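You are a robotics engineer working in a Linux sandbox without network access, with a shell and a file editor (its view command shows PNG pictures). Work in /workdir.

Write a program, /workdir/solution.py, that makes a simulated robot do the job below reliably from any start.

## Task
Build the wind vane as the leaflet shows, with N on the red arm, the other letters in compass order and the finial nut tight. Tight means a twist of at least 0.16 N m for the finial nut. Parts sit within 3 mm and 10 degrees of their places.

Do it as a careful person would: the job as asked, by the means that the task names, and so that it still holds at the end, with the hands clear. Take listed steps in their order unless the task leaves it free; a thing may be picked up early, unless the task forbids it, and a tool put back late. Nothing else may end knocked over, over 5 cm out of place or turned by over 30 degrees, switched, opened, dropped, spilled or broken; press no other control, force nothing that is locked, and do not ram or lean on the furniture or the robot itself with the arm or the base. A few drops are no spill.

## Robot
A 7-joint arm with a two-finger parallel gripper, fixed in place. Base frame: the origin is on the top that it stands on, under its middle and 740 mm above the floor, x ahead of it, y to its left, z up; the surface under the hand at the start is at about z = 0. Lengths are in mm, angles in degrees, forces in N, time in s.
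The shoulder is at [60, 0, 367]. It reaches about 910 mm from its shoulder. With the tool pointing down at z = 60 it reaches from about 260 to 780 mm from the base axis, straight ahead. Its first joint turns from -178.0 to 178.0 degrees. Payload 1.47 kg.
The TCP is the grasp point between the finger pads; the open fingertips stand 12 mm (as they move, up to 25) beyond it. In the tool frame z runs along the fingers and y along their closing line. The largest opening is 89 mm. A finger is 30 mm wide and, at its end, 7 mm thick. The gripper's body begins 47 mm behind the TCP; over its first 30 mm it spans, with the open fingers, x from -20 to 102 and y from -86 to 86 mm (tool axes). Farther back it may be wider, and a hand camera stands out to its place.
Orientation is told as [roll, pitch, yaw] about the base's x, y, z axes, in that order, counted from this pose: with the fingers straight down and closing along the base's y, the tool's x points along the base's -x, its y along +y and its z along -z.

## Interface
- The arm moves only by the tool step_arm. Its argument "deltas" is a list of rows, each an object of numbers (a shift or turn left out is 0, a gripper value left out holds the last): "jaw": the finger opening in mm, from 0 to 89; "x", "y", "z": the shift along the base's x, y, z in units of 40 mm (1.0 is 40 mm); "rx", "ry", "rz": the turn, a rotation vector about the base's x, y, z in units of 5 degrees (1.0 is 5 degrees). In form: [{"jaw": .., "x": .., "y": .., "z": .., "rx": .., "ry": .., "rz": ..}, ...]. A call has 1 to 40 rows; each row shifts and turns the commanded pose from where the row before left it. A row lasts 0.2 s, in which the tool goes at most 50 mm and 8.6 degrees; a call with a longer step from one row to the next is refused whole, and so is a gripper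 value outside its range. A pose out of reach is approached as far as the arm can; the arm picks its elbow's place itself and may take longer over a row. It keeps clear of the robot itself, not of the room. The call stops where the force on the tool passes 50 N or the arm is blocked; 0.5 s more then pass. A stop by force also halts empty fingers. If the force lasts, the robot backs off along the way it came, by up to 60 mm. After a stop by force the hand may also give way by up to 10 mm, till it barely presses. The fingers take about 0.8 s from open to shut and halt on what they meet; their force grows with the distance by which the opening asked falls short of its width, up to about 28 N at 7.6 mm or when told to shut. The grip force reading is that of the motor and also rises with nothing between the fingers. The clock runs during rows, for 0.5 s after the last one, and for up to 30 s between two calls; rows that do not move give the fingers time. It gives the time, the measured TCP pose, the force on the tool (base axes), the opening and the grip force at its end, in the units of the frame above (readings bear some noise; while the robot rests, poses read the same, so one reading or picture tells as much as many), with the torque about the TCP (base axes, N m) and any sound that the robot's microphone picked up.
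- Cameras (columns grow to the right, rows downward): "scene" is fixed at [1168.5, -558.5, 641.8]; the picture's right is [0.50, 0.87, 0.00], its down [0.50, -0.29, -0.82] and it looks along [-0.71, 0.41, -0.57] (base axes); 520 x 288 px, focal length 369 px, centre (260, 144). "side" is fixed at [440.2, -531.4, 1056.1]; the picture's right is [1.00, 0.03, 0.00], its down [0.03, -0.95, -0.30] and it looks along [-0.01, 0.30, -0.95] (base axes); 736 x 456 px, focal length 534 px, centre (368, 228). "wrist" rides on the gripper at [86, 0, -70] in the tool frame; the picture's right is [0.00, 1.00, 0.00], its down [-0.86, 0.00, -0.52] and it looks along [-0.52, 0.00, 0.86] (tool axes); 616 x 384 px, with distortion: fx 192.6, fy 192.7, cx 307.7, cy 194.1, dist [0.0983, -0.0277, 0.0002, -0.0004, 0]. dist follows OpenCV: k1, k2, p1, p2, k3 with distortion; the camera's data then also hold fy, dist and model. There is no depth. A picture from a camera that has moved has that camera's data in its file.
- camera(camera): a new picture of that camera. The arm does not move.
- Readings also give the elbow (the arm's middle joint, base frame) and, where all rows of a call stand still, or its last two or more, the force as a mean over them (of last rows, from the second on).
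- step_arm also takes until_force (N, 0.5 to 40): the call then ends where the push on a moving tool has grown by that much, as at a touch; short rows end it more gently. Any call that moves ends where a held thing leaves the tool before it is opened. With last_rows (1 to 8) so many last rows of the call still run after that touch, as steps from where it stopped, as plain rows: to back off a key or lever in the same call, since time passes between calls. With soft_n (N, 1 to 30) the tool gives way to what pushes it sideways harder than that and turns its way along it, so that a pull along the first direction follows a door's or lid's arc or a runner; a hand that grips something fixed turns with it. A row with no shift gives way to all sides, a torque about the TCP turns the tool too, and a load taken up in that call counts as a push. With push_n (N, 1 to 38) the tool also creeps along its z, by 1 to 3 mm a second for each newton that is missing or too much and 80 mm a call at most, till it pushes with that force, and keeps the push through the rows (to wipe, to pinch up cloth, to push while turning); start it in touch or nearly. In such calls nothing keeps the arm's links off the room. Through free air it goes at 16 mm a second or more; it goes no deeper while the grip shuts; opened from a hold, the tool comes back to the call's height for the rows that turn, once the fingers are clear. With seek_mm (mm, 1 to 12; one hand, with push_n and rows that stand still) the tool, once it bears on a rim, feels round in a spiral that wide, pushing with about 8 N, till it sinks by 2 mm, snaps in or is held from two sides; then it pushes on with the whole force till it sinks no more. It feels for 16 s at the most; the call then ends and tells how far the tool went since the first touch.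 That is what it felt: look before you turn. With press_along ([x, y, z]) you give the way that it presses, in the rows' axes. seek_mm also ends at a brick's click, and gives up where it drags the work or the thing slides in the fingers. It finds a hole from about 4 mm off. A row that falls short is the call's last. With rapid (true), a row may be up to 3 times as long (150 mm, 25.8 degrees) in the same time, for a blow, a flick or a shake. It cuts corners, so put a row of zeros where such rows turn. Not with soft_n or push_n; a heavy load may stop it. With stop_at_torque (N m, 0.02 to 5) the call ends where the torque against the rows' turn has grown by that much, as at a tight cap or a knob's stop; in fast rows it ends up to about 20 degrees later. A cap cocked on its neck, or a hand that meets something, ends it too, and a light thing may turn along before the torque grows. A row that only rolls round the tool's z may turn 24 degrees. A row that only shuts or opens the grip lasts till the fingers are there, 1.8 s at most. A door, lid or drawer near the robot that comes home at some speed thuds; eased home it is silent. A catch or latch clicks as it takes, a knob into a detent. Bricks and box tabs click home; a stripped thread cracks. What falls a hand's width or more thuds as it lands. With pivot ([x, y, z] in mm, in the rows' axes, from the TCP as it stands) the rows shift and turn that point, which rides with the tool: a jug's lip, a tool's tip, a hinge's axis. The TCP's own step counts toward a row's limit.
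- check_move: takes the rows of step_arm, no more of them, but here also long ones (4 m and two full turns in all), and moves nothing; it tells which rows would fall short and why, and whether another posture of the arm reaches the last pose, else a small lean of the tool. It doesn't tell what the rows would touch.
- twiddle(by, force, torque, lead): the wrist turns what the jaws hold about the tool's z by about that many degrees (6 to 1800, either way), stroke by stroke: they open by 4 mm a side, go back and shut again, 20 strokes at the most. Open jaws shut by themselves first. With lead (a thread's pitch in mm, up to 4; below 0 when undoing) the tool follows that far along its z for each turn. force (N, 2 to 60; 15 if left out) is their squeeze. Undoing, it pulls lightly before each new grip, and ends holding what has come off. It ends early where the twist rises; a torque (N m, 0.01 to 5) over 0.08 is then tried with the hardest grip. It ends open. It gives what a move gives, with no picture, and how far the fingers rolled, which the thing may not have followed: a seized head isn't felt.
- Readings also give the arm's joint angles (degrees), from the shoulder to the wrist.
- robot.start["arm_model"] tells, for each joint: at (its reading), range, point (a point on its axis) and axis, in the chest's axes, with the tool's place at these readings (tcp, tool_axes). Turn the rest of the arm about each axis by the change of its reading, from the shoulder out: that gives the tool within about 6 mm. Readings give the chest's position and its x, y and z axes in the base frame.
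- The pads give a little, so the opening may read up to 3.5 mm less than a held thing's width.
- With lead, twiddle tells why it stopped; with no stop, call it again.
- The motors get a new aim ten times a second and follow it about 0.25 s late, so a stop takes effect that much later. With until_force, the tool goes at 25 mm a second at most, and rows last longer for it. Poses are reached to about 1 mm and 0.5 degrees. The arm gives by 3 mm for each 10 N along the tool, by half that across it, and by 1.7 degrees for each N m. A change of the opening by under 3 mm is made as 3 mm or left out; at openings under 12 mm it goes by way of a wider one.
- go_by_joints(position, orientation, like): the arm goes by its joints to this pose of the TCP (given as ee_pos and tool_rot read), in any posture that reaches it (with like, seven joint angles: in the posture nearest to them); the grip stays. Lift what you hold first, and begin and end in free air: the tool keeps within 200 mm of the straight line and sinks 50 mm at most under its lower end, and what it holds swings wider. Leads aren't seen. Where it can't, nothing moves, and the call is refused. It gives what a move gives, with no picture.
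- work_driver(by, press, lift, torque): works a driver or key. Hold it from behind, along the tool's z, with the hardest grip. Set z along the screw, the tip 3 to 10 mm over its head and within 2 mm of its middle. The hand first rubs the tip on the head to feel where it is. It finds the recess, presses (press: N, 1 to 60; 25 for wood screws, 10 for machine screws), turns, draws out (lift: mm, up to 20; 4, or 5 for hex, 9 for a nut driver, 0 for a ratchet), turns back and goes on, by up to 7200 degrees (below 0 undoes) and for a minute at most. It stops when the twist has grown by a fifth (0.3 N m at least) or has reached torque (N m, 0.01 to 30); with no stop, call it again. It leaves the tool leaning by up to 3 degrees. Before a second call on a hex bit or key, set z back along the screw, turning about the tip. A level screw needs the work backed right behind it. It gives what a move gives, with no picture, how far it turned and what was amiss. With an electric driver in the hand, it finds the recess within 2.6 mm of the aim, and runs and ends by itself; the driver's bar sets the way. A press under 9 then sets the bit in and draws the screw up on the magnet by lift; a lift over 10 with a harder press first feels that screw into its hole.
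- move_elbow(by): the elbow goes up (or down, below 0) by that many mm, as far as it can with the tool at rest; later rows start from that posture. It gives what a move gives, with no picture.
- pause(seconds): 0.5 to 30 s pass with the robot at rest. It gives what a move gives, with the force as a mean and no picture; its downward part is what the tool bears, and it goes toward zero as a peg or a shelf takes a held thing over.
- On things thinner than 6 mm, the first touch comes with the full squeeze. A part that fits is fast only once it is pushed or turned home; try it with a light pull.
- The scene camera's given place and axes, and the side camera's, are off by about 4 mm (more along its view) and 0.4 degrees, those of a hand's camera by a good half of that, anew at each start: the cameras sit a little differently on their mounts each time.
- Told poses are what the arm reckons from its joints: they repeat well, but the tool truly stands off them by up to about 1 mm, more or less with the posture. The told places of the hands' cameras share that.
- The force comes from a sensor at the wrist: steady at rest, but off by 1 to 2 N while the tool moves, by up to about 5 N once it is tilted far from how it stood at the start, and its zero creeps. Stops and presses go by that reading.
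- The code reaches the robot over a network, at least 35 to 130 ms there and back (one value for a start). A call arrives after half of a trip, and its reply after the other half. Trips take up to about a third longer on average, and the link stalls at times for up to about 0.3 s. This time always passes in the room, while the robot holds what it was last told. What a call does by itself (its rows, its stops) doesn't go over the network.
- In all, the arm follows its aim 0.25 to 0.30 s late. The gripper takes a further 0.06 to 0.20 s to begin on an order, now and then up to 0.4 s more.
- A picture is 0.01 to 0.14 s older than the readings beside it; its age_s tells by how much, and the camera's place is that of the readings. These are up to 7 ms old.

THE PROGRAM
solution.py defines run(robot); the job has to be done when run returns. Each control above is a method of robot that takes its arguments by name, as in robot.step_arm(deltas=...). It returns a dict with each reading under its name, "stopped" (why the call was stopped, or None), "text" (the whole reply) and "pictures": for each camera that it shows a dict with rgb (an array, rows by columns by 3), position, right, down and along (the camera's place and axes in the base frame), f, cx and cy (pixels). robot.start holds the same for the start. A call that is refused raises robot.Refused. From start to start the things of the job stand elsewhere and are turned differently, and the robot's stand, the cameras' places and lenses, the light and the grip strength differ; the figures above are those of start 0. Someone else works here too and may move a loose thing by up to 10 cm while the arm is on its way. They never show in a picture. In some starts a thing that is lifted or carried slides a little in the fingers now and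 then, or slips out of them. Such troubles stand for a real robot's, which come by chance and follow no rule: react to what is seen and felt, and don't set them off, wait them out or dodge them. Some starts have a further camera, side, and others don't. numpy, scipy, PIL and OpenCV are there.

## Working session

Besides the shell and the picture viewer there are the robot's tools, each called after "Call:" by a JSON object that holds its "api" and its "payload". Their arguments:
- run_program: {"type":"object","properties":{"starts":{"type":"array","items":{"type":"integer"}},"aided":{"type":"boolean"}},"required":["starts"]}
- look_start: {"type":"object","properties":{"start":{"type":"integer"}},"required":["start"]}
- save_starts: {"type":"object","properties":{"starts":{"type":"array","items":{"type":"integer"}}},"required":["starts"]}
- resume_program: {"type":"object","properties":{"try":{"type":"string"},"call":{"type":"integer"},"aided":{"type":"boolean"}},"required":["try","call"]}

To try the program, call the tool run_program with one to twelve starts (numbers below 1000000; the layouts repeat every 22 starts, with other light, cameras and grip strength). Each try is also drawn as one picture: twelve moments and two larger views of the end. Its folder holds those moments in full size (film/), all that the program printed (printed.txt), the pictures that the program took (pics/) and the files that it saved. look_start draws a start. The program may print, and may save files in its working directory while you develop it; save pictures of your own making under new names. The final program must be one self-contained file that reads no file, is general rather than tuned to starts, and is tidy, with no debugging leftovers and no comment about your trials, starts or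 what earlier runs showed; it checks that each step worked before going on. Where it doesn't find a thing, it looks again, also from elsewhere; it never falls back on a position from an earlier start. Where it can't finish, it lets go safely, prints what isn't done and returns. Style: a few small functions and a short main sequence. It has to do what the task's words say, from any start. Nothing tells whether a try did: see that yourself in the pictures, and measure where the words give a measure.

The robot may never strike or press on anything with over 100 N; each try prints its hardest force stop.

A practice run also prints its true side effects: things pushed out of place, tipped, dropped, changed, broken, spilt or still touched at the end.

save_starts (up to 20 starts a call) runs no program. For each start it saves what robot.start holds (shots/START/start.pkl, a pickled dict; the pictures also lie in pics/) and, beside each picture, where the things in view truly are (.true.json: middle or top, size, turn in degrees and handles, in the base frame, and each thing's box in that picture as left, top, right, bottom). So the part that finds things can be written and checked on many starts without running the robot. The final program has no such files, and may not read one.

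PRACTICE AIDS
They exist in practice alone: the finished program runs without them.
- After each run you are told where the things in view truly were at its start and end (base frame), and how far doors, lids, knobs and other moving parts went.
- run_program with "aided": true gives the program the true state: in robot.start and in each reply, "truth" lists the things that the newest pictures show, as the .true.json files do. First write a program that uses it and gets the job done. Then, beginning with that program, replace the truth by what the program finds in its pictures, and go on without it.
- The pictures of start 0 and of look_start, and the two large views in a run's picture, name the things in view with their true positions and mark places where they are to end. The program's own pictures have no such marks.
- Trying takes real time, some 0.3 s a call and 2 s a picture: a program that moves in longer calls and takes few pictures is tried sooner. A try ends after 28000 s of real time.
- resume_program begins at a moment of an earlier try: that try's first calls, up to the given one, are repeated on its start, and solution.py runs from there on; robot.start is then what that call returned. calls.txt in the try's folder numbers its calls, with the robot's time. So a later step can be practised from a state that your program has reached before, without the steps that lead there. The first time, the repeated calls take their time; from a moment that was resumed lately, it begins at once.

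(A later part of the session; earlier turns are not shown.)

```bash
cd /workdir && ls -la . src dev runs && wc -l src/*.py
```

```text
.:
total 116
drwxr-xr-x  8 agent agent  4096 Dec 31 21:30 .
drwxr-xr-x 22 root  root   4096 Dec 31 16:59 ..
drwxr-xr-x  2 agent agent  4096 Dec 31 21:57 dev
drwxr-xr-x  2 agent agent  4096 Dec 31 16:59 pics
drwxr-xr-x 52 agent agent  4096 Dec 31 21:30 runs
drwxr-xr-x 26 agent agent  4096 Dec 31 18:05 shots
-rw-r--r--  1 agent agent 76328 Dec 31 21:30 solution.py
drwxr-xr-x  2 agent agent  4096 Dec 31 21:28 src
drwxr-xr-x  3 agent agent  4096 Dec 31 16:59 start0

dev:
total 12932
drwxr-xr-x 2 agent agent    4096 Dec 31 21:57 .
drwxr-xr-x 8 agent agent    4096 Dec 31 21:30 ..
-rw-r--r-- 1 agent agent    1052 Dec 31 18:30 an1.py
-rw-r--r-- 1 agent agent    2431 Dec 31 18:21 base.py
-rwxr-xr-x 1 agent agent     171 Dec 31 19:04 build.sh
-rw-r--r-- 1 agent agent    2276 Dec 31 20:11 c1.py
-rw-r--r-- 1 agent agent 4792978 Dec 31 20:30 colours.pkl
-rw-r--r-- 1 agent agent    1630 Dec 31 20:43 data.py
-rw-r--r-- 1 agent agent    3908 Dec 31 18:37 e1.py
-rw-r--r-- 1 agent agent    2393 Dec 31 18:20 kin.py
-rw-r--r-- 1 agent agent    7213 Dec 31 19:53 layouts.py
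-rw-r--r-- 1 agent agent     401 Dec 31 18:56 lib.py
-rw-r--r-- 1 agent agent 4054122 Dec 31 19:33 m.png
-rw-r--r-- 1 agent agent 4276096 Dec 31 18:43 m2.png
-rw-r--r-- 1 agent agent     314 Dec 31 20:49 offline.py
-rw-r--r-- 1 agent agent    1046 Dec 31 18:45 ovl.py
-rw-r--r-- 1 agent agent    6000 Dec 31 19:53 p1.py
-rw-r--r-- 1 agent agent    1212 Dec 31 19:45 p2.py
-rw-r--r-- 1 agent agent     946 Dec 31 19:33 pcommon.py
-rw-r--r-- 1 agent agent    1294 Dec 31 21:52 replay.py
-rwxr-xr-x 1 agent agent     197 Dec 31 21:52 see.sh
-rw-r--r-- 1 agent agent    1356 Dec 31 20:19 shape.py
-rw-r--r-- 1 agent agent     773 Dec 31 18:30 sheet.py
-rw-r--r-- 1 agent agent     485 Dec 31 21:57 sub.py
-rw-r--r-- 1 agent agent     230 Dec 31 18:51 truth.py
-rw-r--r-- 1 agent agent    1019 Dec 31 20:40 truthpose.py
-rw-r--r-- 1 agent agent    1080 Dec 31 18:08 vis.py
-rw-r--r-- 1 agent agent    5508 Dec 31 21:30 wrap.py

runs:
total 208
drwxr-xr-x 52 agent agent 4096 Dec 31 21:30 .
drwxr-xr-x  8 agent agent 4096 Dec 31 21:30 ..
drwxr-xr-x  4 agent agent 4096 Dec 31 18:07 003_start0
drwxr-xr-x  4 agent agent 4096 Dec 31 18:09 004_start0
drwxr-xr-x  4 agent agent 4096 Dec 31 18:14 005_start0
drwxr-xr-x  4 agent agent 4096 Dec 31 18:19 006_start4
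drwxr-xr-x  4 agent agent 4096 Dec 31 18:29 007_start23
drwxr-xr-x  4 agent agent 4096 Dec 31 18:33 008_start23
drwxr-xr-x  4 agent agent 4096 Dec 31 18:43 009_start23
drwxr-xr-x  4 agent agent 4096 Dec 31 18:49 010_start0
drwxr-xr-x  4 agent agent 4096 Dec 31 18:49 010_start1
drwxr-xr-x  4 agent agent 4096 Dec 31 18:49 010_start2
drwxr-xr-x  4 agent agent 4096 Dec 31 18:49 010_start3
drwxr-xr-x  4 agent agent 4096 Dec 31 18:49 010_start4
drwxr-xr-x  4 agent agent 4096 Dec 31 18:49 010_start5
drwxr-xr-x  4 agent agent 4096 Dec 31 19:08 011_start12
drwxr-xr-x  4 agent agent 4096 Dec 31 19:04 011_start20
drwxr-xr-x  4 agent agent 4096 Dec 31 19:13 011_start5
drwxr-xr-x  4 agent agent 4096 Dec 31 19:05 011_start7
drwxr-xr-x  4 agent agent 4096 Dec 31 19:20 012_start12
drwxr-xr-x  4 agent agent 4096 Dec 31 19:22 013_start12
drwxr-xr-x  4 agent agent 4096 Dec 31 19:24 014_start12
drwxr-xr-x  4 agent agent 4096 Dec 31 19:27 015_start12
drwxr-xr-x  4 agent agent 4096 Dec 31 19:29 016_start12
drwxr-xr-x  3 agent agent 4096 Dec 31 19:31 017_start12
drwxr-xr-x  4 agent agent 4096 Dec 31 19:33 018_start0
drwxr-xr-x  4 agent agent 4096 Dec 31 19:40 019_start18
drwxr-xr-x  4 agent agent 4096 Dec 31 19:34 019_start20
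drwxr-xr-x  4 agent agent 4096 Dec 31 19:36 019_start5
drwxr-xr-x  4 agent agent 4096 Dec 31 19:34 019_start7
drwxr-xr-x  4 agent agent 4096 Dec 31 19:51 020_start18
drwxr-xr-x  4 agent agent 4096 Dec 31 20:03 021_start12
drwxr-xr-x  4 agent agent 4096 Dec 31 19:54 021_start18
drwxr-xr-x  4 agent agent 4096 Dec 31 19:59 021_start5
drwxr-xr-x  4 agent agent 4096 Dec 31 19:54 021_start7
drwxr-xr-x  4 agent agent 4096 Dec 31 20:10 022_start22
drwxr-xr-x  4 agent agent 4096 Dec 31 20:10 022_start24
drwxr-xr-x  4 agent agent 4096 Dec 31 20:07 022_start26
drwxr-xr-x  4 agent agent 4096 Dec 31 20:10 022_start33
drwxr-xr-x  4 agent agent 4096 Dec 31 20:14 023_start22
drwxr-xr-x  4 agent agent 4096 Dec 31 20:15 023_start24
drwxr-xr-x  4 agent agent 4096 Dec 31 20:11 023_start26
drwxr-xr-x  4 agent agent 4096 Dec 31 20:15 023_start32
drwxr-xr-x  4 agent agent 4096 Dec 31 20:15 023_start33
drwxr-xr-x  4 agent agent 4096 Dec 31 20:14 023_start38
drwxr-xr-x  4 agent agent 4096 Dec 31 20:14 023_start39
drwxr-xr-x  4 agent agent 4096 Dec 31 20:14 023_start41
drwxr-xr-x  4 agent agent 4096 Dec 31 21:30 024_start0
drwxr-xr-x  4 agent agent 4096 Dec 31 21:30 024_start12
drwxr-xr-x  4 agent agent 4096 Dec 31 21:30 024_start18
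drwxr-xr-x  4 agent agent 4096 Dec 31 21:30 024_start5
drwxr-xr-x  4 agent agent 4096 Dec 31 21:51 025_start18

src:
total 108
drwxr-xr-x 2 agent agent  4096 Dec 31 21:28 .
drwxr-xr-x 8 agent agent  4096 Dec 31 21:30 ..
-rw-r--r-- 1 agent agent  2683 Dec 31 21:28 00_head.py
-rw-r--r-- 1 agent agent  4980 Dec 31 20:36 10_shapes.py
-rw-r--r-- 1 agent agent  8736 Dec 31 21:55 20_reach.py
-rw-r--r-- 1 agent agent  6157 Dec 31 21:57 30_grips.py
-rw-r--r-- 1 agent agent  4559 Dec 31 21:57 35_seats.py
-rw-r--r-- 1 agent agent  2825 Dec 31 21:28 40_arm.py
-rw-r--r-- 1 agent agent  1358 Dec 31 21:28 45_viewpoints.py
-rw-r--r-- 1 agent agent 10514 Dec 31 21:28 50_fit.py
-rw-r--r-- 1 agent agent  9739 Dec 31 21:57 55_search.py
-rw-r--r-- 1 agent agent  8307 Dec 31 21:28 60_scene.py
-rw-r--r-- 1 agent agent  8291 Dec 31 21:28 70_steps.py
-rw-r--r-- 1 agent agent  2098 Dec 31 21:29 90_run.py
   92 src/00_head.py
   91 src/10_shapes.py
  185 src/20_reach.py
  127 src/30_grips.py
   94 src/35_seats.py
   63 src/40_arm.py
   26 src/45_viewpoints.py
  203 src/50_fit.py
  187 src/55_search.py
  161 src/60_scene.py
  193 src/70_steps.py
   48 src/90_run.py
 1470 total
```

```bash
cd /workdir && cat src/00_head.py src/10_shapes.py src/20_reach.py
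```

```text
"""Builds the wind vane of the leaflet.

Every thing on the bench has a model made of convex pieces, which is fitted to the hand
camera's pictures. Grasps and paths are planned against these models. Each part is looked at,
picked, looked at in the hand, felt onto its seat and looked at again. Lengths are in mm,
angles in degrees; a pose is a 4 x 4 matrix in the base frame.
"""
from collections import Counter, namedtuple
from contextlib import suppress
from functools import cache, cached_property
from itertools import product

import cv2
import numpy as np
from scipy.sparse.csgraph import dijkstra
from scipy.spatial import ConvexHull, cKDTree
from scipy.spatial.transform import Rotation

X, Y, Z = np.eye(3)
inverse, norm = np.linalg.inv, np.linalg.norm
RANDOM = np.random.default_rng(1)


class Trouble(Exception):
    """A step did not work out."""


# ---------------------------------------------------------------- poses

def unit(v):
    return v / (norm(v, axis=-1, keepdims=True) + 1e-12)


def spin(axis, degrees):
    """Rotation matrices about the x, y or z axis (0, 1, 2)."""
    angle = np.radians(degrees)
    i, j = (axis + 1) % 3, (axis + 2) % 3
    R = np.zeros(np.shape(angle) + (3, 3))
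    R[..., axis, axis] = 1
    R[..., i, i] = R[..., j, j] = np.cos(angle)
    R[..., j, i], R[..., i, j] = np.sin(angle), -np.sin(angle)
    return R


def pose(at=(0, 0, 0), R=np.eye(3)):
    T = np.zeros(np.broadcast_shapes(np.shape(at)[:-1], R.shape[:-2]) + (4, 4))
    T[..., :3, :3], T[..., :3, 3], T[..., 3, 3] = R, at, 1
    return T


def yawed(degrees):
    return pose(R=spin(2, degrees))


def shifted(T, by):
    return pose(by) @ T


def backed(tool, by):
    return tool @ pose(-by * Z)


def apply(T, points):
    return points @ T[..., :3, :3].swapaxes(-1, -2) + T[..., None, :3, 3]


def turn_matrix(vector):
    return Rotation.from_rotvec(vector, degrees=True).as_matrix()


def turn_between(A, B):
    """The rotation vector, in base axes, that turns pose A into pose B."""
    return Rotation.from_matrix(B[..., :3, :3] @ A[..., :3, :3].swapaxes(-1, -2)).as_rotvec(degrees=True)


def gap(A, B):
    """Distance and angle between two poses."""
    return norm(A[..., :3, 3] - B[..., :3, 3], axis=-1), norm(turn_between(A, B), axis=-1)


def heading(v):
    return np.degrees(np.arctan2(v[1], v[0]))


def between(A, B, step, turn):
    """Evenly spaced poses from A (left out) to B."""
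    count = int(np.ceil(max(*np.divide(gap(A, B), (step, turn)), 1)))
    shift, vector = B[:3, 3] - A[:3, 3], turn_between(A, B)
    return [pose(A[:3, 3] + t * shift, turn_matrix(t * vector) @ A[:3, :3])
            for t in np.arange(1, count + 1) / count]


# ---------------------------------------------------------------- models of the things

def box(x, y, z):
    return np.array(list(product(x, y, z)), float)


def lathe(*rings, sides=32):
    """A round solid about z from (radius, height) rings."""
    angles = np.arange(sides) * 2 * np.pi / sides
    return np.array([(r * np.cos(a), r * np.sin(a), z) for r, z in rings for a in angles])


def plate(outline, thickness):
    """A flat piece with its outline in x and z."""
    return np.array([(x, y * thickness / 2, z) for x, z in outline for y in (-1, 1)])


def strokes(*lines):
    """The pen strokes of a letter, with its foot."""
    nib = lathe((3, 0), sides=10)[:, :2]
    return [box((-15, 15), (-9, 9), (0, 16))] + [
        plate(np.vstack([nib + a, nib + b]), 5) for line in lines for a, b in zip(line, line[1:])]


def skin(piece, spacing):
    """Points all over the surface of a convex piece."""
    points = []
    for corners in piece[ConvexHull(piece, qhull_options='QJ').simplices]:
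        sides = norm(np.roll(corners, 1, 0) - np.roll(corners, 2, 0), axis=1)
        a, b, c = corners[np.argsort(sides)]
        u, v = np.meshgrid(*[np.linspace(0, 1, int(1.5 * s / spacing) + 2) for s in (sides.max(), sides.min())])
        points.append(a + u.reshape(-1, 1) * (b - a + v.reshape(-1, 1) * (c - b)))
    return thinned(np.vstack(points), spacing)


def thinned(points, spacing):
    return points[np.unique(np.round(points / spacing) @ [1, 1e3, 1e6], return_index=True)[1]]


PEG_RADIUS, TAB_RADIUS, ARM_TOP, MAST_FOOT, MAST_TOP = 18, 105, 14, 50, 146
PEG_ANGLES = (30, 150, 270)
TABS = {'N': (0, 1), 'E': (1, 0), 'W': (-1, 0), 'S': (0, -1)}
S_LINE = [(9.8 * np.cos(a), 7.8 + 7.9 * np.sin(a)) for a in np.radians(np.linspace(25, 245, 7))]
S_LINE = np.vstack([S_LINE, np.negative(S_LINE)[::-1]]) + (0, 34.5)
PEG = np.vstack([box((-3, 3), (-3, 3), (8, 17.5)), box((-2.1, 2.1), (-2.1, 2.1), [19.5])])
CUP = lathe((17.9, -1.5), *[(17.9 * np.cos(a), 17.9 * np.sin(a)) for a in np.radians([0, 15, 30, 45, 60, 75, 88])], sides=24)
PIECES = {
    'N': strokes([(-11, 18), (-11, 51), (11, 18), (11, 51)]),
    'E': strokes([(10, 51), (-9, 51), (-9, 18), (10, 18)], [(-9, 34.5), (6, 34.5)]),
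    'S': strokes(S_LINE),
    'W': strokes([(-15.6, 51), (-8, 18), (0, 44.3), (8, 18), (15.6, 51)]),
    'bearing': [lathe((12.9, 0.3), (12.9, 9.7)),
                *[lathe((r, -0.3 * i), (r, 10 + 0.3 * i)) for i, r in enumerate((9.8, 6.7, 4.3))]],
    'hub': [lathe((27.1, 0), (27.1, 8)), lathe((7.5, 8), (7.5, 22)), lathe((4.3, -0.3), (4.3, 22.3)),
            *[(PEG + PEG_RADIUS * X) @ spin(2, a).T for a in PEG_ANGLES]],
    'scoop': [box((-7.8, 7.8), (-7.6, 7.6), (0, 14)), box((-3.3, 3.3), (-3.3, 3.3), (-0.3, 14.3)),
              box((7, 38), (-2.7, 1.8), (5.1, 12.7)), CUP @ spin(0, -90).T + (51.7, -5.8, 18.9)],
    'cover': [lathe((27.2, 0), (27.2, 4.5), (11, 8)), lathe((9.6, 8), (9.6, 30)), lathe((4.5, 29), (4.5, 30.3))],
    'vane': [lathe((9.7, 0), (9.7, 22)), box((-42, 67), (-1.9, 1.9), (9.3, 14.3)),
             lathe((10.2, 67), (0.5, 103), sides=16) @ spin(1, 90).T + 11 * Z,
             plate([(-34, 12.6), (-46, 4.4), (-63, 1.4), (-87, 5.8), (-105, 12.3), (-105, 19.7),
                    (-90.5, 27), (-60.5, 32), (-44.5, 25)], 2.6),
             plate([(-90.5, 27), (-85.3, 36), (-66, 41), (-60.5, 32)], 2.6),
             plate([(-105, 12.3), (-121, 3.8), (-116, 18.5), (-105, 19.7)], 2.6),
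             plate([(-105, 12.3), (-116, 18.5), (-121.5, 34), (-105, 19.7)], 2.6)],
    'nut': [lathe((14.1, 4), (14.1, 14)), lathe((8.5, 0), (8.5, 4)), lathe((11.3, 14), (0.5, 28.6))],
    'cross': [box((-123, 123), (-15.5, 15.5), (0, 13.5)), box((-15.5, 15.5), (-123, 123), (0, 13.5)),
              lathe((43.4, 0), (43.4, 16)), lathe((15.2, 16), (11, MAST_FOOT)),
              lathe((4, MAST_FOOT), (4, MAST_TOP), sides=12),
              *[box((-6.4, 6.4), (-2.4, 2.4), (13, 25.4)) + np.multiply((*way, 0), TAB_RADIUS)
                for way in TABS.values()]],
    'board': [box((-55, 55), (-90, 90), (0, 12)),
              *[piece + y * Y for y in (-60, 0, 60)
                for piece in (box((-38, -32), (-3, 3), (12, 20)), box((-14, -6), (-12, 12), (12, 17)))]],
    'rest': [box((-100, 100), (-20, 20), (0, 12)), lathe((3.5, 12), (3.5, 24), sides=8) + 10 * X],
    'leaflet': [np.array([(x, y + back, z) for x in (-210, 210) for y, z in ((-97, 1), (54, 265))
                          for back in (0, 1)], float)],
    'stand': [box((-148, 143), (-138, 223), (62, 108)), lathe((115, 0), (115, 70)),
              lathe((75, 100), (75, 420)) + (60, 0, 0), lathe((50, 100), (50, 900)) + (-110, 175, 0)],
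    'walls': [box((-680, 680), (480, 485), (0, 170)), box((-700, -695), (-500, 500), (0, 900))],
}


def kind(name):
    return name.split()[0]


@cache
def surface(name):
    size = np.ptp(np.vstack(PIECES[kind(name)]), axis=0)
    return np.vstack([skin(piece, np.clip(np.median(size) / 45, 2, 12)) for piece in PIECES[kind(name)]])


# ---------------------------------------------------------------- the robot's shape and reach

SHOULDER = np.array([60, 0, 367.])
UPPER, FORE, HAND = np.array([(52.5, 0, 293), (-77.5, 0, 342.5), (-76, 0, 246.8)])
JOINT_MIN = np.array([-168, -100, -168, 36, -168, -88, -168])
JOINT_MAX = np.array([168, 100, 168, 174, 168, 135, 168])
DOWN = np.diag([-1., 1, -1])


def frames(q):
    """The poses of the seven joints in the postures q; the last is the tool's."""
    R, at, found = np.eye(3), SHOULDER, []
    for i, link in enumerate((0 * Z, 0 * Z, 0 * Z, UPPER, FORE, 0 * Z, HAND)):
        at = at + R @ link
        R = R @ spin(2 - i % 2, q[..., i] + 180 * (i == 6))
        found.append(pose(at, R))
    return np.stack(found, -3)


def postures(tool):
    """Postures that reach a pose, for many angles of the last joint."""
    q7 = np.arange(JOINT_MIN[6], JOINT_MAX[6], 3.)
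    R6 = tool[:3, :3] @ spin(2, 180 - q7)
    span = tool[:3, 3] - R6 @ HAND - SHOULDER
    bend = ((span ** 2).sum(1) - UPPER @ UPPER - FORE @ FORE) / (2 * norm(UPPER) * norm(FORE))
    q4 = np.degrees(np.arccos(np.clip(bend, -1, 1)) + np.arccos(unit(UPPER) @ unit(FORE)))
    sin, _, cos = unit(spin(1, -q4) @ UPPER + FORE).T[..., None]
    u, y6 = unit(span), R6[:, :, 1]
    rise = (u * y6).sum(1, keepdims=True)
    across = unit(y6 - u * rise)
    share = -cos / sin * rise / np.sqrt(np.maximum(1 - rise ** 2, 1e-9))
    found = []
    for side, flip in product((1, -1), (1, -1)):
        aside = side * np.sqrt(np.clip(1 - share ** 2, 0, 1)) * np.cross(u, across)
        z4 = cos * u + sin * (share * across + aside)
        x4 = (u - cos * z4) / sin
        R4 = np.stack([x4, np.cross(z4, x4), z4], -1)
        R3, W = R4 @ spin(1, -q4), R4.swapaxes(1, 2) @ R6
        q1, q3 = np.arctan2(flip * R3[:, 1, 2], flip * R3[:, 0, 2]), np.arctan2(flip * R3[:, 2, 1], -flip * R3[:, 2, 0])
        q5, q6 = np.arctan2(-W[:, 0, 1], W[:, 1, 1]), np.arctan2(-W[:, 2, 0], W[:, 2, 2])
        q2 = flip * np.arccos(np.clip(R3[:, 2, 2], -1, 1))
        q = np.column_stack([*np.degrees([q1, q2, q3]), q4, *np.degrees([q5, q6]), q7])
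        found.append(q[(abs(bend) < 1) & (abs(share[:, 0]) < 1) & (slack(q) > 0)])
    return np.vstack(found)


def slack(q):
    """How far the joints are from their limits."""
    return np.minimum(q - JOINT_MIN, JOINT_MAX - q).min(-1)


def in_reach(tools):
    x, y, z = np.moveaxis(apply(inverse(tools), SHOULDER[None])[..., 0, :], -1, 0)
    return np.hypot(np.hypot(x, y) + HAND[0], z + HAND[2]) < 640


def track(q, goal):
    """The postures that q turn into when the tool goes to a goal nearby with the least motion."""
    for _ in range(3):
        F = frames(q)
        axes = np.stack([F[:, i, :3, 2 - i % 2] for i in range(7)], 1)
        J = np.dstack([np.cross(axes, F[:, 6:, :3, 3] - F[:, :, :3, 3]), 300 * axes])
        miss = np.hstack([goal[..., :3, 3] - F[:, 6, :3, 3], 300 * np.radians(turn_between(F[:, 6], goal))])
        q = q + np.degrees(J @ np.linalg.solve(J.swapaxes(1, 2) @ J + 25 * np.eye(6), miss[..., None]))[..., 0]
    return q


def tip(opening):
    """How far the fingertips stand beyond the TCP."""
    return np.sqrt(55 ** 2 - (opening / 2 - 9) ** 2) - 29.6


def balls(x, y, z, radius):
    return np.array([(*at, radius) for at in product(x, y, z)], float)


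BODY = np.vstack([
    balls((-16, 16), range(-32, 33, 8), [-49], 6), balls((-4, 4), (-32, -16, 0, 16, 32), [-65], 20),
    balls([0], (-16, 16), (-105, -130, -155, -180), 42),
    balls([-44], [0], (-100, -115), 22), balls([90], [0], [-83], 30), balls([60], [0], [-108], 22)])
LINKS = {2: np.vstack([balls([0], [0], [190], 68), balls([52], (-35, 35), [293], 70)]),
         3: np.vstack([balls([-77], [0], (40, 90, 140), 58), balls([-30], [-65], (0, 40, 80), 58)]),
         4: np.vstack([balls([0], [0], (-165, -125, -40, 0), 54), balls([0], [-55], (-110, -70, -30, 5), 52)]),
         6: balls([0], [0], (-215, -250, -280), 52)}


@cache
def hand_balls(opening):
    """The hand as balls in the tool's frame: rows of x, y, z and radius."""
    side, end, both = opening / 2, tip(opening), np.array([-1, 1])
    return np.vstack([
        BODY, balls(np.linspace(-12.5, 12.5, 6), both * (side + 3.5), end - 3.5 - 5 * np.arange(8), 3.5),
        balls((-3, 3), both * (side + 6.5), end - 17.5 - 7 * np.arange(5), 6.5),
        balls([0], both * (side + 20), [end - 56], 15), balls([0], both * (0.7 * side + 41), (end - 68, end - 85), 15)])


def load_balls(name, held):
    points = thinned(apply(held, surface(name)), 7)
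    return np.column_stack([points, np.full(len(points), 2)])


class Space:
    """The free room among some things, above a floor."""

    def __init__(self, things, floor=0):
        self.tree = cKDTree(np.vstack([apply(T, surface(name)) for name, T in things.items()]))
        self.floor = floor

    def room(self, poses, shape):
        """The gap round a shape of balls, for each of its poses; it is told up to 20 mm."""
        gaps = np.full(poses.shape[:-2], 20.)
        for group in filter(len, (shape[shape[:, 3] < 10], shape[shape[:, 3] >= 10])):
            centres = apply(poses, group[:, :3])
            near = self.tree.query(centres, distance_upper_bound=group[:, 3].max() + 20)[0]
            gaps = np.minimum(gaps, (np.minimum(near, centres[..., 2] - self.floor) - group[:, 3]).min(-1))
        return gaps

    def arm_room(self, q):
        F = frames(q)
        upper_arm = apply(F[..., 2, :, :], LINKS[2][:, :3])[..., None, :]
        body = apply(F[..., 6, :, :], BODY[::3, :3])[..., None, :, :]
        return np.min([norm(upper_arm - body, axis=-1).min((-1, -2)) - 140,
                       *[self.room(F[..., i, :, :], shape) for i, shape in LINKS.items()]], 0)

    def ways(self, *path):
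        """The postures from which the arm can follow a path, and how awkward each one is."""
        first = q = postures(path[0])
        ease = slack(q)
        for A, B in zip(path, path[1:] + path[-1:]):
            for goal in between(A, B, 30, 10) if len(q) else ():
                q = track(q, goal)
                ease = np.where(gap(frames(q)[:, 6], goal)[0] < 0.5, np.minimum(ease, slack(q)), 0)
            good = (ease > 0) & (self.arm_room(q) > 10)
            first, q, ease = first[good], q[good], ease[good]
        good = self.arm_room(first) > 10
        first, ease = first[good], ease[good]
        return first, 6 * np.maximum(20 - ease, 0) + 1.5 * np.maximum(abs(first[:, 1]) - 70, 0)


def joint_steps(a, b, degrees):
    """Evenly spaced postures from a (left out) to b."""
    count = int((abs(b - a) * (1, 1, 1, 1, 0.7, 0.7, 0.5)).max() / degrees) + 1
    return np.linspace(a, b, count + 1)[1:]


def route(space, shape, start, goals, awkward):
    """Postures that lead from start to one of the goals by free, straight moves of the joints."""
    if not len(goals):
        raise Trouble('out of reach')
    weights, ends = np.array([1.2, 1.5, 1, 1, 0.7, 0.7, 0.4]), frames(np.array([start, goals[0]]))[:, 6, :2, 3]

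    def room(q):
        """Away from both ends the hand also keeps above any part that may have been moved."""
        tools = frames(q)[:, 6]
        lowest = (apply(tools, shape[:, :3])[..., 2] - shape[:, 3]).min(-1)
        away = norm(tools[:, None, :2, 3] - ends, axis=-1).min(-1)
        return np.min([space.arm_room(q), space.room(tools, shape), lowest - np.minimum(0.7 * away - 30, 50)], 0)

    best = np.argsort(norm((goals - start) * weights, axis=1) + awkward)[:36:3]
    layers = [np.vstack([start, goals[best]])]
    for _ in range(5):
        layers.append(track(layers[-1], shifted(frames(layers[-1])[:, 6], 45 * Z)))
    mixed = layers[3][0] + RANDOM.random((300, 1)) * (RANDOM.choice(layers[3][1:], 300) - layers[3][0])
    vias = np.vstack([*layers[1:], mixed + RANDOM.normal(0, 22, mixed.shape)])
    nodes = np.vstack([layers[0], vias[(slack(vias) > -5) & (room(vias) > 18)]])
    margin = np.minimum(room(nodes) - 1.5, 12)
    lengths = norm((nodes[:, None] - nodes) * weights, axis=2) + 20
    checked = set()
    for _ in range(400):
        far, before = dijkstra(lengths, indices=0, return_predecessors=True)
        path = [1 + np.argmin(far[1:1 + len(best)] + awkward[best])]
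        if np.isinf(far[path[0]]):
            break
        while path[0]:
            path.insert(0, before[path[0]])
        for a, b in set(zip(path, path[1:])) - checked:
            checked.add((a, b))
            steps = joint_steps(nodes[a], nodes[b], 1.2)
            if any((room(part) < min(margin[[a, b]])).any() for part in (steps[::-6], steps)):
                lengths[a, b] = 0
        if lengths[path[:-1], path[1:]].all():
            return nodes[path]
    raise Trouble('no free way for the arm')
```

```bash
cd /workdir && cat src/30_grips.py src/35_seats.py
```

```text
# ---------------------------------------------------------------- ways to hold and to move a part

# tool: its pose in the frame of the held part; aim: the same before the jaws have squared the part up.
Hold = namedtuple('Hold', 'tool aim width opening cost')
Plan = namedtuple('Plan', 'hold place')


def round_sites(height, width, depths, cost=0):
    return [(height * Z, spin(2, a) @ Y, width, depths, cost) for a in range(0, 180, 15)]


def letter_sites(width):
    return [(34 * Z, Y, 5, (14, 9, 4), 0), (10 * Z, Y, 18, (6, 4), 10), (10 * Z, X, 30, (6, 4), 15),
            *[(46 * Z, X, width, (8,), 40)] * (width > 0)]


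# Where a part can be pinched: middle, closing line, width, how deep the pads go (best first), cost.
SITES = {
    'N': letter_sites(28), 'E': letter_sites(25), 'W': letter_sites(0), 'S': letter_sites(25),
    'bearing': round_sites(5.2, 26, (3.5,)),
    'hub': round_sites(5.2, 54, (3.5,)),
    'scoop': [(7 * Z, Y, 15, (5, 3.5), 0), (7 * Z, Z, 14, (5, 3.5), 0), ((21, 0, 9), Z, 7.6, (4,), 20),
              *[((51.7, y, 18.9), spin(1, a) @ X, 35.6, depths, cost + abs(a)) for a in (-60, -30, 0, 12, 24, 60, 90)
                for y, depths, cost in ((-5.5, (7, 5.5, 4), 5), (-2.5, (3,), 65))]],
    'cover': round_sites(19, 19, (8, 5)) + round_sites(2, 54, (7, 3.5), 30),
    'vane': [(12 * Z, Y, 20, (8, 4), 0), (17.5 * Z, Y, 20, (4,), 25), (11 * Z, Z, 22, (6, 4), 20), (20 * Z, X, 20, (3.5,), 50)],
    'nut': round_sites(9, 28, (6, 4)),
}
FIRM, HOVER = 62, 45


@cache
def holds(part):
    """All holds of a kind of part in which only the pads touch it, as arrays."""
    own, found = Space({part: pose()}, -np.inf), []
    for middle, across, width, depths, cost in SITES[part]:
        ahead = unit(np.cross(across, np.cross(across, Z + 1e-6 * X)))
        for sign, side, depth in product((1, -1), (0, -6, 6, -10, 10, -12.5, 12.5), depths):
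            axes = np.column_stack([np.cross(sign * across, ahead), sign * across, ahead])
            tools = pose(middle, axes @ spin(1, np.arange(0, 360, 10))) @ pose((side, 0, depth - tip(width)))
            tools = tools[own.room(tools, hand_balls(width + 3)) > 1]
            found += [(T, T, width, width + 12, cost + abs(side) + 2 * (depths[0] - depth)) for T in tools]
    return Hold(*map(np.array, zip(*found)))


def some(options, rows):
    return Hold(*[column[rows] for column in options])


def with_skewed(part, lying):
    """The holds of a part, and those that come at a thin place askew, so that the jaws turn it."""
    options = [holds(part)]
    thin = some(options[0], options[0].width < 10)
    pinch = (thin.tool @ pose(18 * Z))[:, :3, 3]
    for turn in (-36, -18, 18, 36):
        aims = pose(pinch, turn_matrix(turn * lying[2, :3])) @ shifted(thin.tool, -pinch)
        skewed = thin._replace(aim=aims, opening=thin.opening + 24, cost=thin.cost + 40 + abs(turn))
        options.append(some(skewed, Space({part: pose()}, -np.inf).room(aims, hand_balls(40)) > 2))
    return Hold(*map(np.concatenate, zip(*options)))


def lean(tools):
    return np.degrees(np.arccos(np.clip(-tools[..., 2, 2], -1, 1)))


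def pose_cost(tools):
    """Low for a tool that stands steeply, with level pads and its camera above; endless out of reach."""
    cost = lean(tools) ** 2 / 120 + 25 * abs(tools[..., 2, 1]) + 30 * np.maximum(-tools[..., 2, 0], 0)
    return np.where(in_reach(tools) & (lean(tools) < 72), cost, np.inf)


def squeeze_cost(space, tools, options):
    """Low for holds with room for the hand, both open and shut; endless for those without."""
    cost = np.full(len(tools), np.inf)
    for width, opening in set(zip(options.width, options.opening)):
        rows = np.flatnonzero((options.width == width) & (options.opening == opening))
        for shape, least in ((BODY, 5), (hand_balls(width), 1), (hand_balls(opening), 1)):
            room = space.room(tools[rows], shape)
            rows, room = rows[room > least], room[room > least]
        cost[rows] = 5 * np.maximum(5 - room, 0)
    return cost


def pick_path(tool):
    return backed(tool, HOVER), tool, shifted(tool, HOVER * Z)


def place_path(tool, drop):
    return shifted(tool, drop * Z), tool, backed(tool, HOVER)


def usable(space, options, lying):
    """The holds that the hand has room for where the part lies."""
    options = some(options, np.isfinite(pose_cost(lying @ options.aim)))
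    tools = lying @ options.aim
    options = options._replace(cost=options.cost + pose_cost(tools) + squeeze_cost(space, tools, options))
    return some(options, np.isfinite(options.cost))


def passable(space, hold, path):
    """Whether the open hand and the arm can follow a path."""
    swept = np.array(between(*path[:2], 10, 10) + between(*path[1:], 10, 10))
    return space.room(swept, hand_balls(hold.opening)).min() > 1 and len(space.ways(*path)[0]) > 0


def best_plan(space, options, lying, places, drop, extra=0, suits=lambda spot: True):
    """The best pair of a hold and a place that the arm can manage, or None."""
    pickable = cache(lambda row: passable(space, some(options, row), pick_path(lying @ options.aim[row])))
    cost = options.cost[:, None] + extra + np.array([pose_cost(place @ options.tool) for place in places]).T
    for _ in range(8):
        rows, spots = np.unravel_index(np.argsort(cost, axis=None)[:min(np.isfinite(cost).sum(), 1500)], cost.shape)
        tools = places[spots] @ options.tool[rows]
        total, cost[rows, spots] = cost[rows, spots] + squeeze_cost(space, tools, some(options, rows)), np.inf
        while np.isfinite(total).any():
            i = total.argmin()
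            hold, spot = some(options, rows[i]), spots[i]
            alike = np.less(np.transpose(gap(hold.aim, options.aim)), (7, 5)).all(1)
            if not pickable(rows[i]):
                cost[alike] = total[alike[rows]] = np.inf
            elif not passable(space, hold, place_path(tools[i], drop)):
                cost[alike, spot] = total[alike[rows] & (spots == spot)] = np.inf
            elif not suits(spot):
                cost[:, spot] = total[spots == spot] = np.inf
            else:
                return Plan(hold, places[spot])


# ---------------------------------------------------------------- where the parts go

STEPS = ['N', 'E', 'W', 'S', 'bearing', 'hub', 'scoop 1', 'scoop 2', 'scoop 3', 'cover', 'vane', 'nut']
HEIGHTS = {'bearing': 50, 'hub': 60, 'cover': 82, 'vane': 112, 'nut': 134}
TURNS = {**dict.fromkeys('NES', [0]), 'W': [0, 180], 'hub': [0, 120, 240], 'vane': [0]}
CLEAR, THREAD, FORK, NUT_TORQUE = 10, 12, 13, 0.22
BENCH = (-500, 540), (-240, 390)


def carrier(name):
    return 'hub' if kind(name) == 'scoop' else 'cross'


def without(things, *names):
    return {name: T for name, T in things.items() if name not in names}


def seats(things, name):
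    """The poses in which a part may end, as the leaflet shows it."""
    if kind(name) == 'scoop':
        pegs = things['hub'] @ yawed(PEG_ANGLES) @ pose((PEG_RADIUS, 0, 8))
        others = np.array(list(without(things, name).values()))
        return np.array([peg for peg in pegs if gap(peg, others)[0].min() > 10])
    at = (*np.multiply(TABS[name], TAB_RADIUS), ARM_TOP) if name in TABS else HEIGHTS[name] * Z
    return things['cross'] @ pose(at, spin(2, TURNS.get(name, range(0, 360, 30))))


def sits(things, name):
    """Whether a part stands on its seat; the hub and what it carries may have turned about the mast."""
    T = inverse(things['cross']) @ things[name]
    if name in TABS:
        return np.less(gap(things[name], seats(things, name)), [[2.5], [8]]).all(0).any()
    place = (PEG_RADIUS, HEIGHTS['hub'] + 8) if carrier(name) == 'hub' else (0, HEIGHTS[name])
    return norm(np.subtract((norm(T[:2, 3]), T[2, 3]), place)) < 2.5 and T[2, 2] > np.cos(np.radians(9))


def distance(T, name, U, other):
    return cKDTree(apply(T, surface(name))).query(apply(U, surface(other)))[0].min()


def entry(name):
    """How far above its seat a part first meets its tab, its peg or the mast."""
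    return MAST_TOP - HEIGHTS[name] if name in HEIGHTS else 11.5


def direct_plan(things, name):
    """A plan that takes a part from where it lies onto its seat; bearing and nut only need starting."""
    space, options, places, drop = Space(without(things, name)), holds(kind(name)), seats(things, name), entry(name)
    options = some(options, options.cost < FIRM)
    if name in ('bearing', 'nut'):
        places, drop = shifted(places, (drop - 3) * Z), 3
    if name == 'nut':
        options = some(options, (options.tool[:, 2, 2] < -0.999) & (norm(options.tool[:, :2, 3], axis=1) < 0.1))
    return best_plan(space, usable(space, options, things[name]), things[name], places, drop + CLEAR)


def free_spots(things, name):
    """A few clear places on the bench within easy reach."""
    spots = patch(things['cross'], (-480, 480), (-170, 190), 20).reshape(-1, 3)
    room = Space(without(things, name)).tree.query(spots)[0] - min(bounds(name)[1], 90)
    cost = abs(norm(spots, axis=1) - 500) + 6 * np.maximum(60 - room, 0) + 0.2 * norm(spots - things[name][:3, 3], axis=1)
    cost[norm(spots - things['cross'][:3, 3], axis=1) < 170] = np.inf
    chosen = []
    for _ in range(3):
        chosen.append(spots[cost.argmin()])
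        cost[norm(spots - chosen[-1], axis=1) < 120] = np.inf
    return chosen


def attitudes(part):
    """Turns in which a part can be let go on the bench, and their costs; it settles into the first."""
    if part == 'scoop':
        return [(spin(0, roll) @ spin(2, pitch), abs(roll - 90) + abs(pitch))
                for roll, pitch in [(90, 0), (90, 40), (90, -40), (45, 0), (135, 0), (0, 0), (180, 0)]]
    tilts = range(0, 360, 30) if part in ('bearing', 'hub', 'cover') else ()
    return [(np.eye(3), 0)] + [(spin(0, 45) @ spin(2, a), 60) for a in tilts]


def staging_plan(things, name, onward):
    """A plan that sets a part down within easy reach; with onward, so that it can be seated from there."""
    def laid(R, spot):
        points = surface(name) @ R.T
        return pose(spot - (*(R @ bounds(name)[0])[:2], points[:, 2].min()), R)

    turns, costs = zip(*attitudes(kind(name)))
    places = np.array([laid(spin(2, yaw) @ R, spot) for spot in free_spots(things, name)
                       for yaw in range(0, 360, 30) for R in turns])
    good = cache(lambda settled: not onward or direct_plan({**things, name: places[settled]}, name) is not None)
    space = Space(without(things, name))
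    options = usable(space, with_skewed(kind(name), things[name]), things[name])
    return best_plan(space, options, things[name], places, 2 * CLEAR, np.resize(costs, len(places)),
                     lambda spot: good(spot - spot % len(turns)))
```

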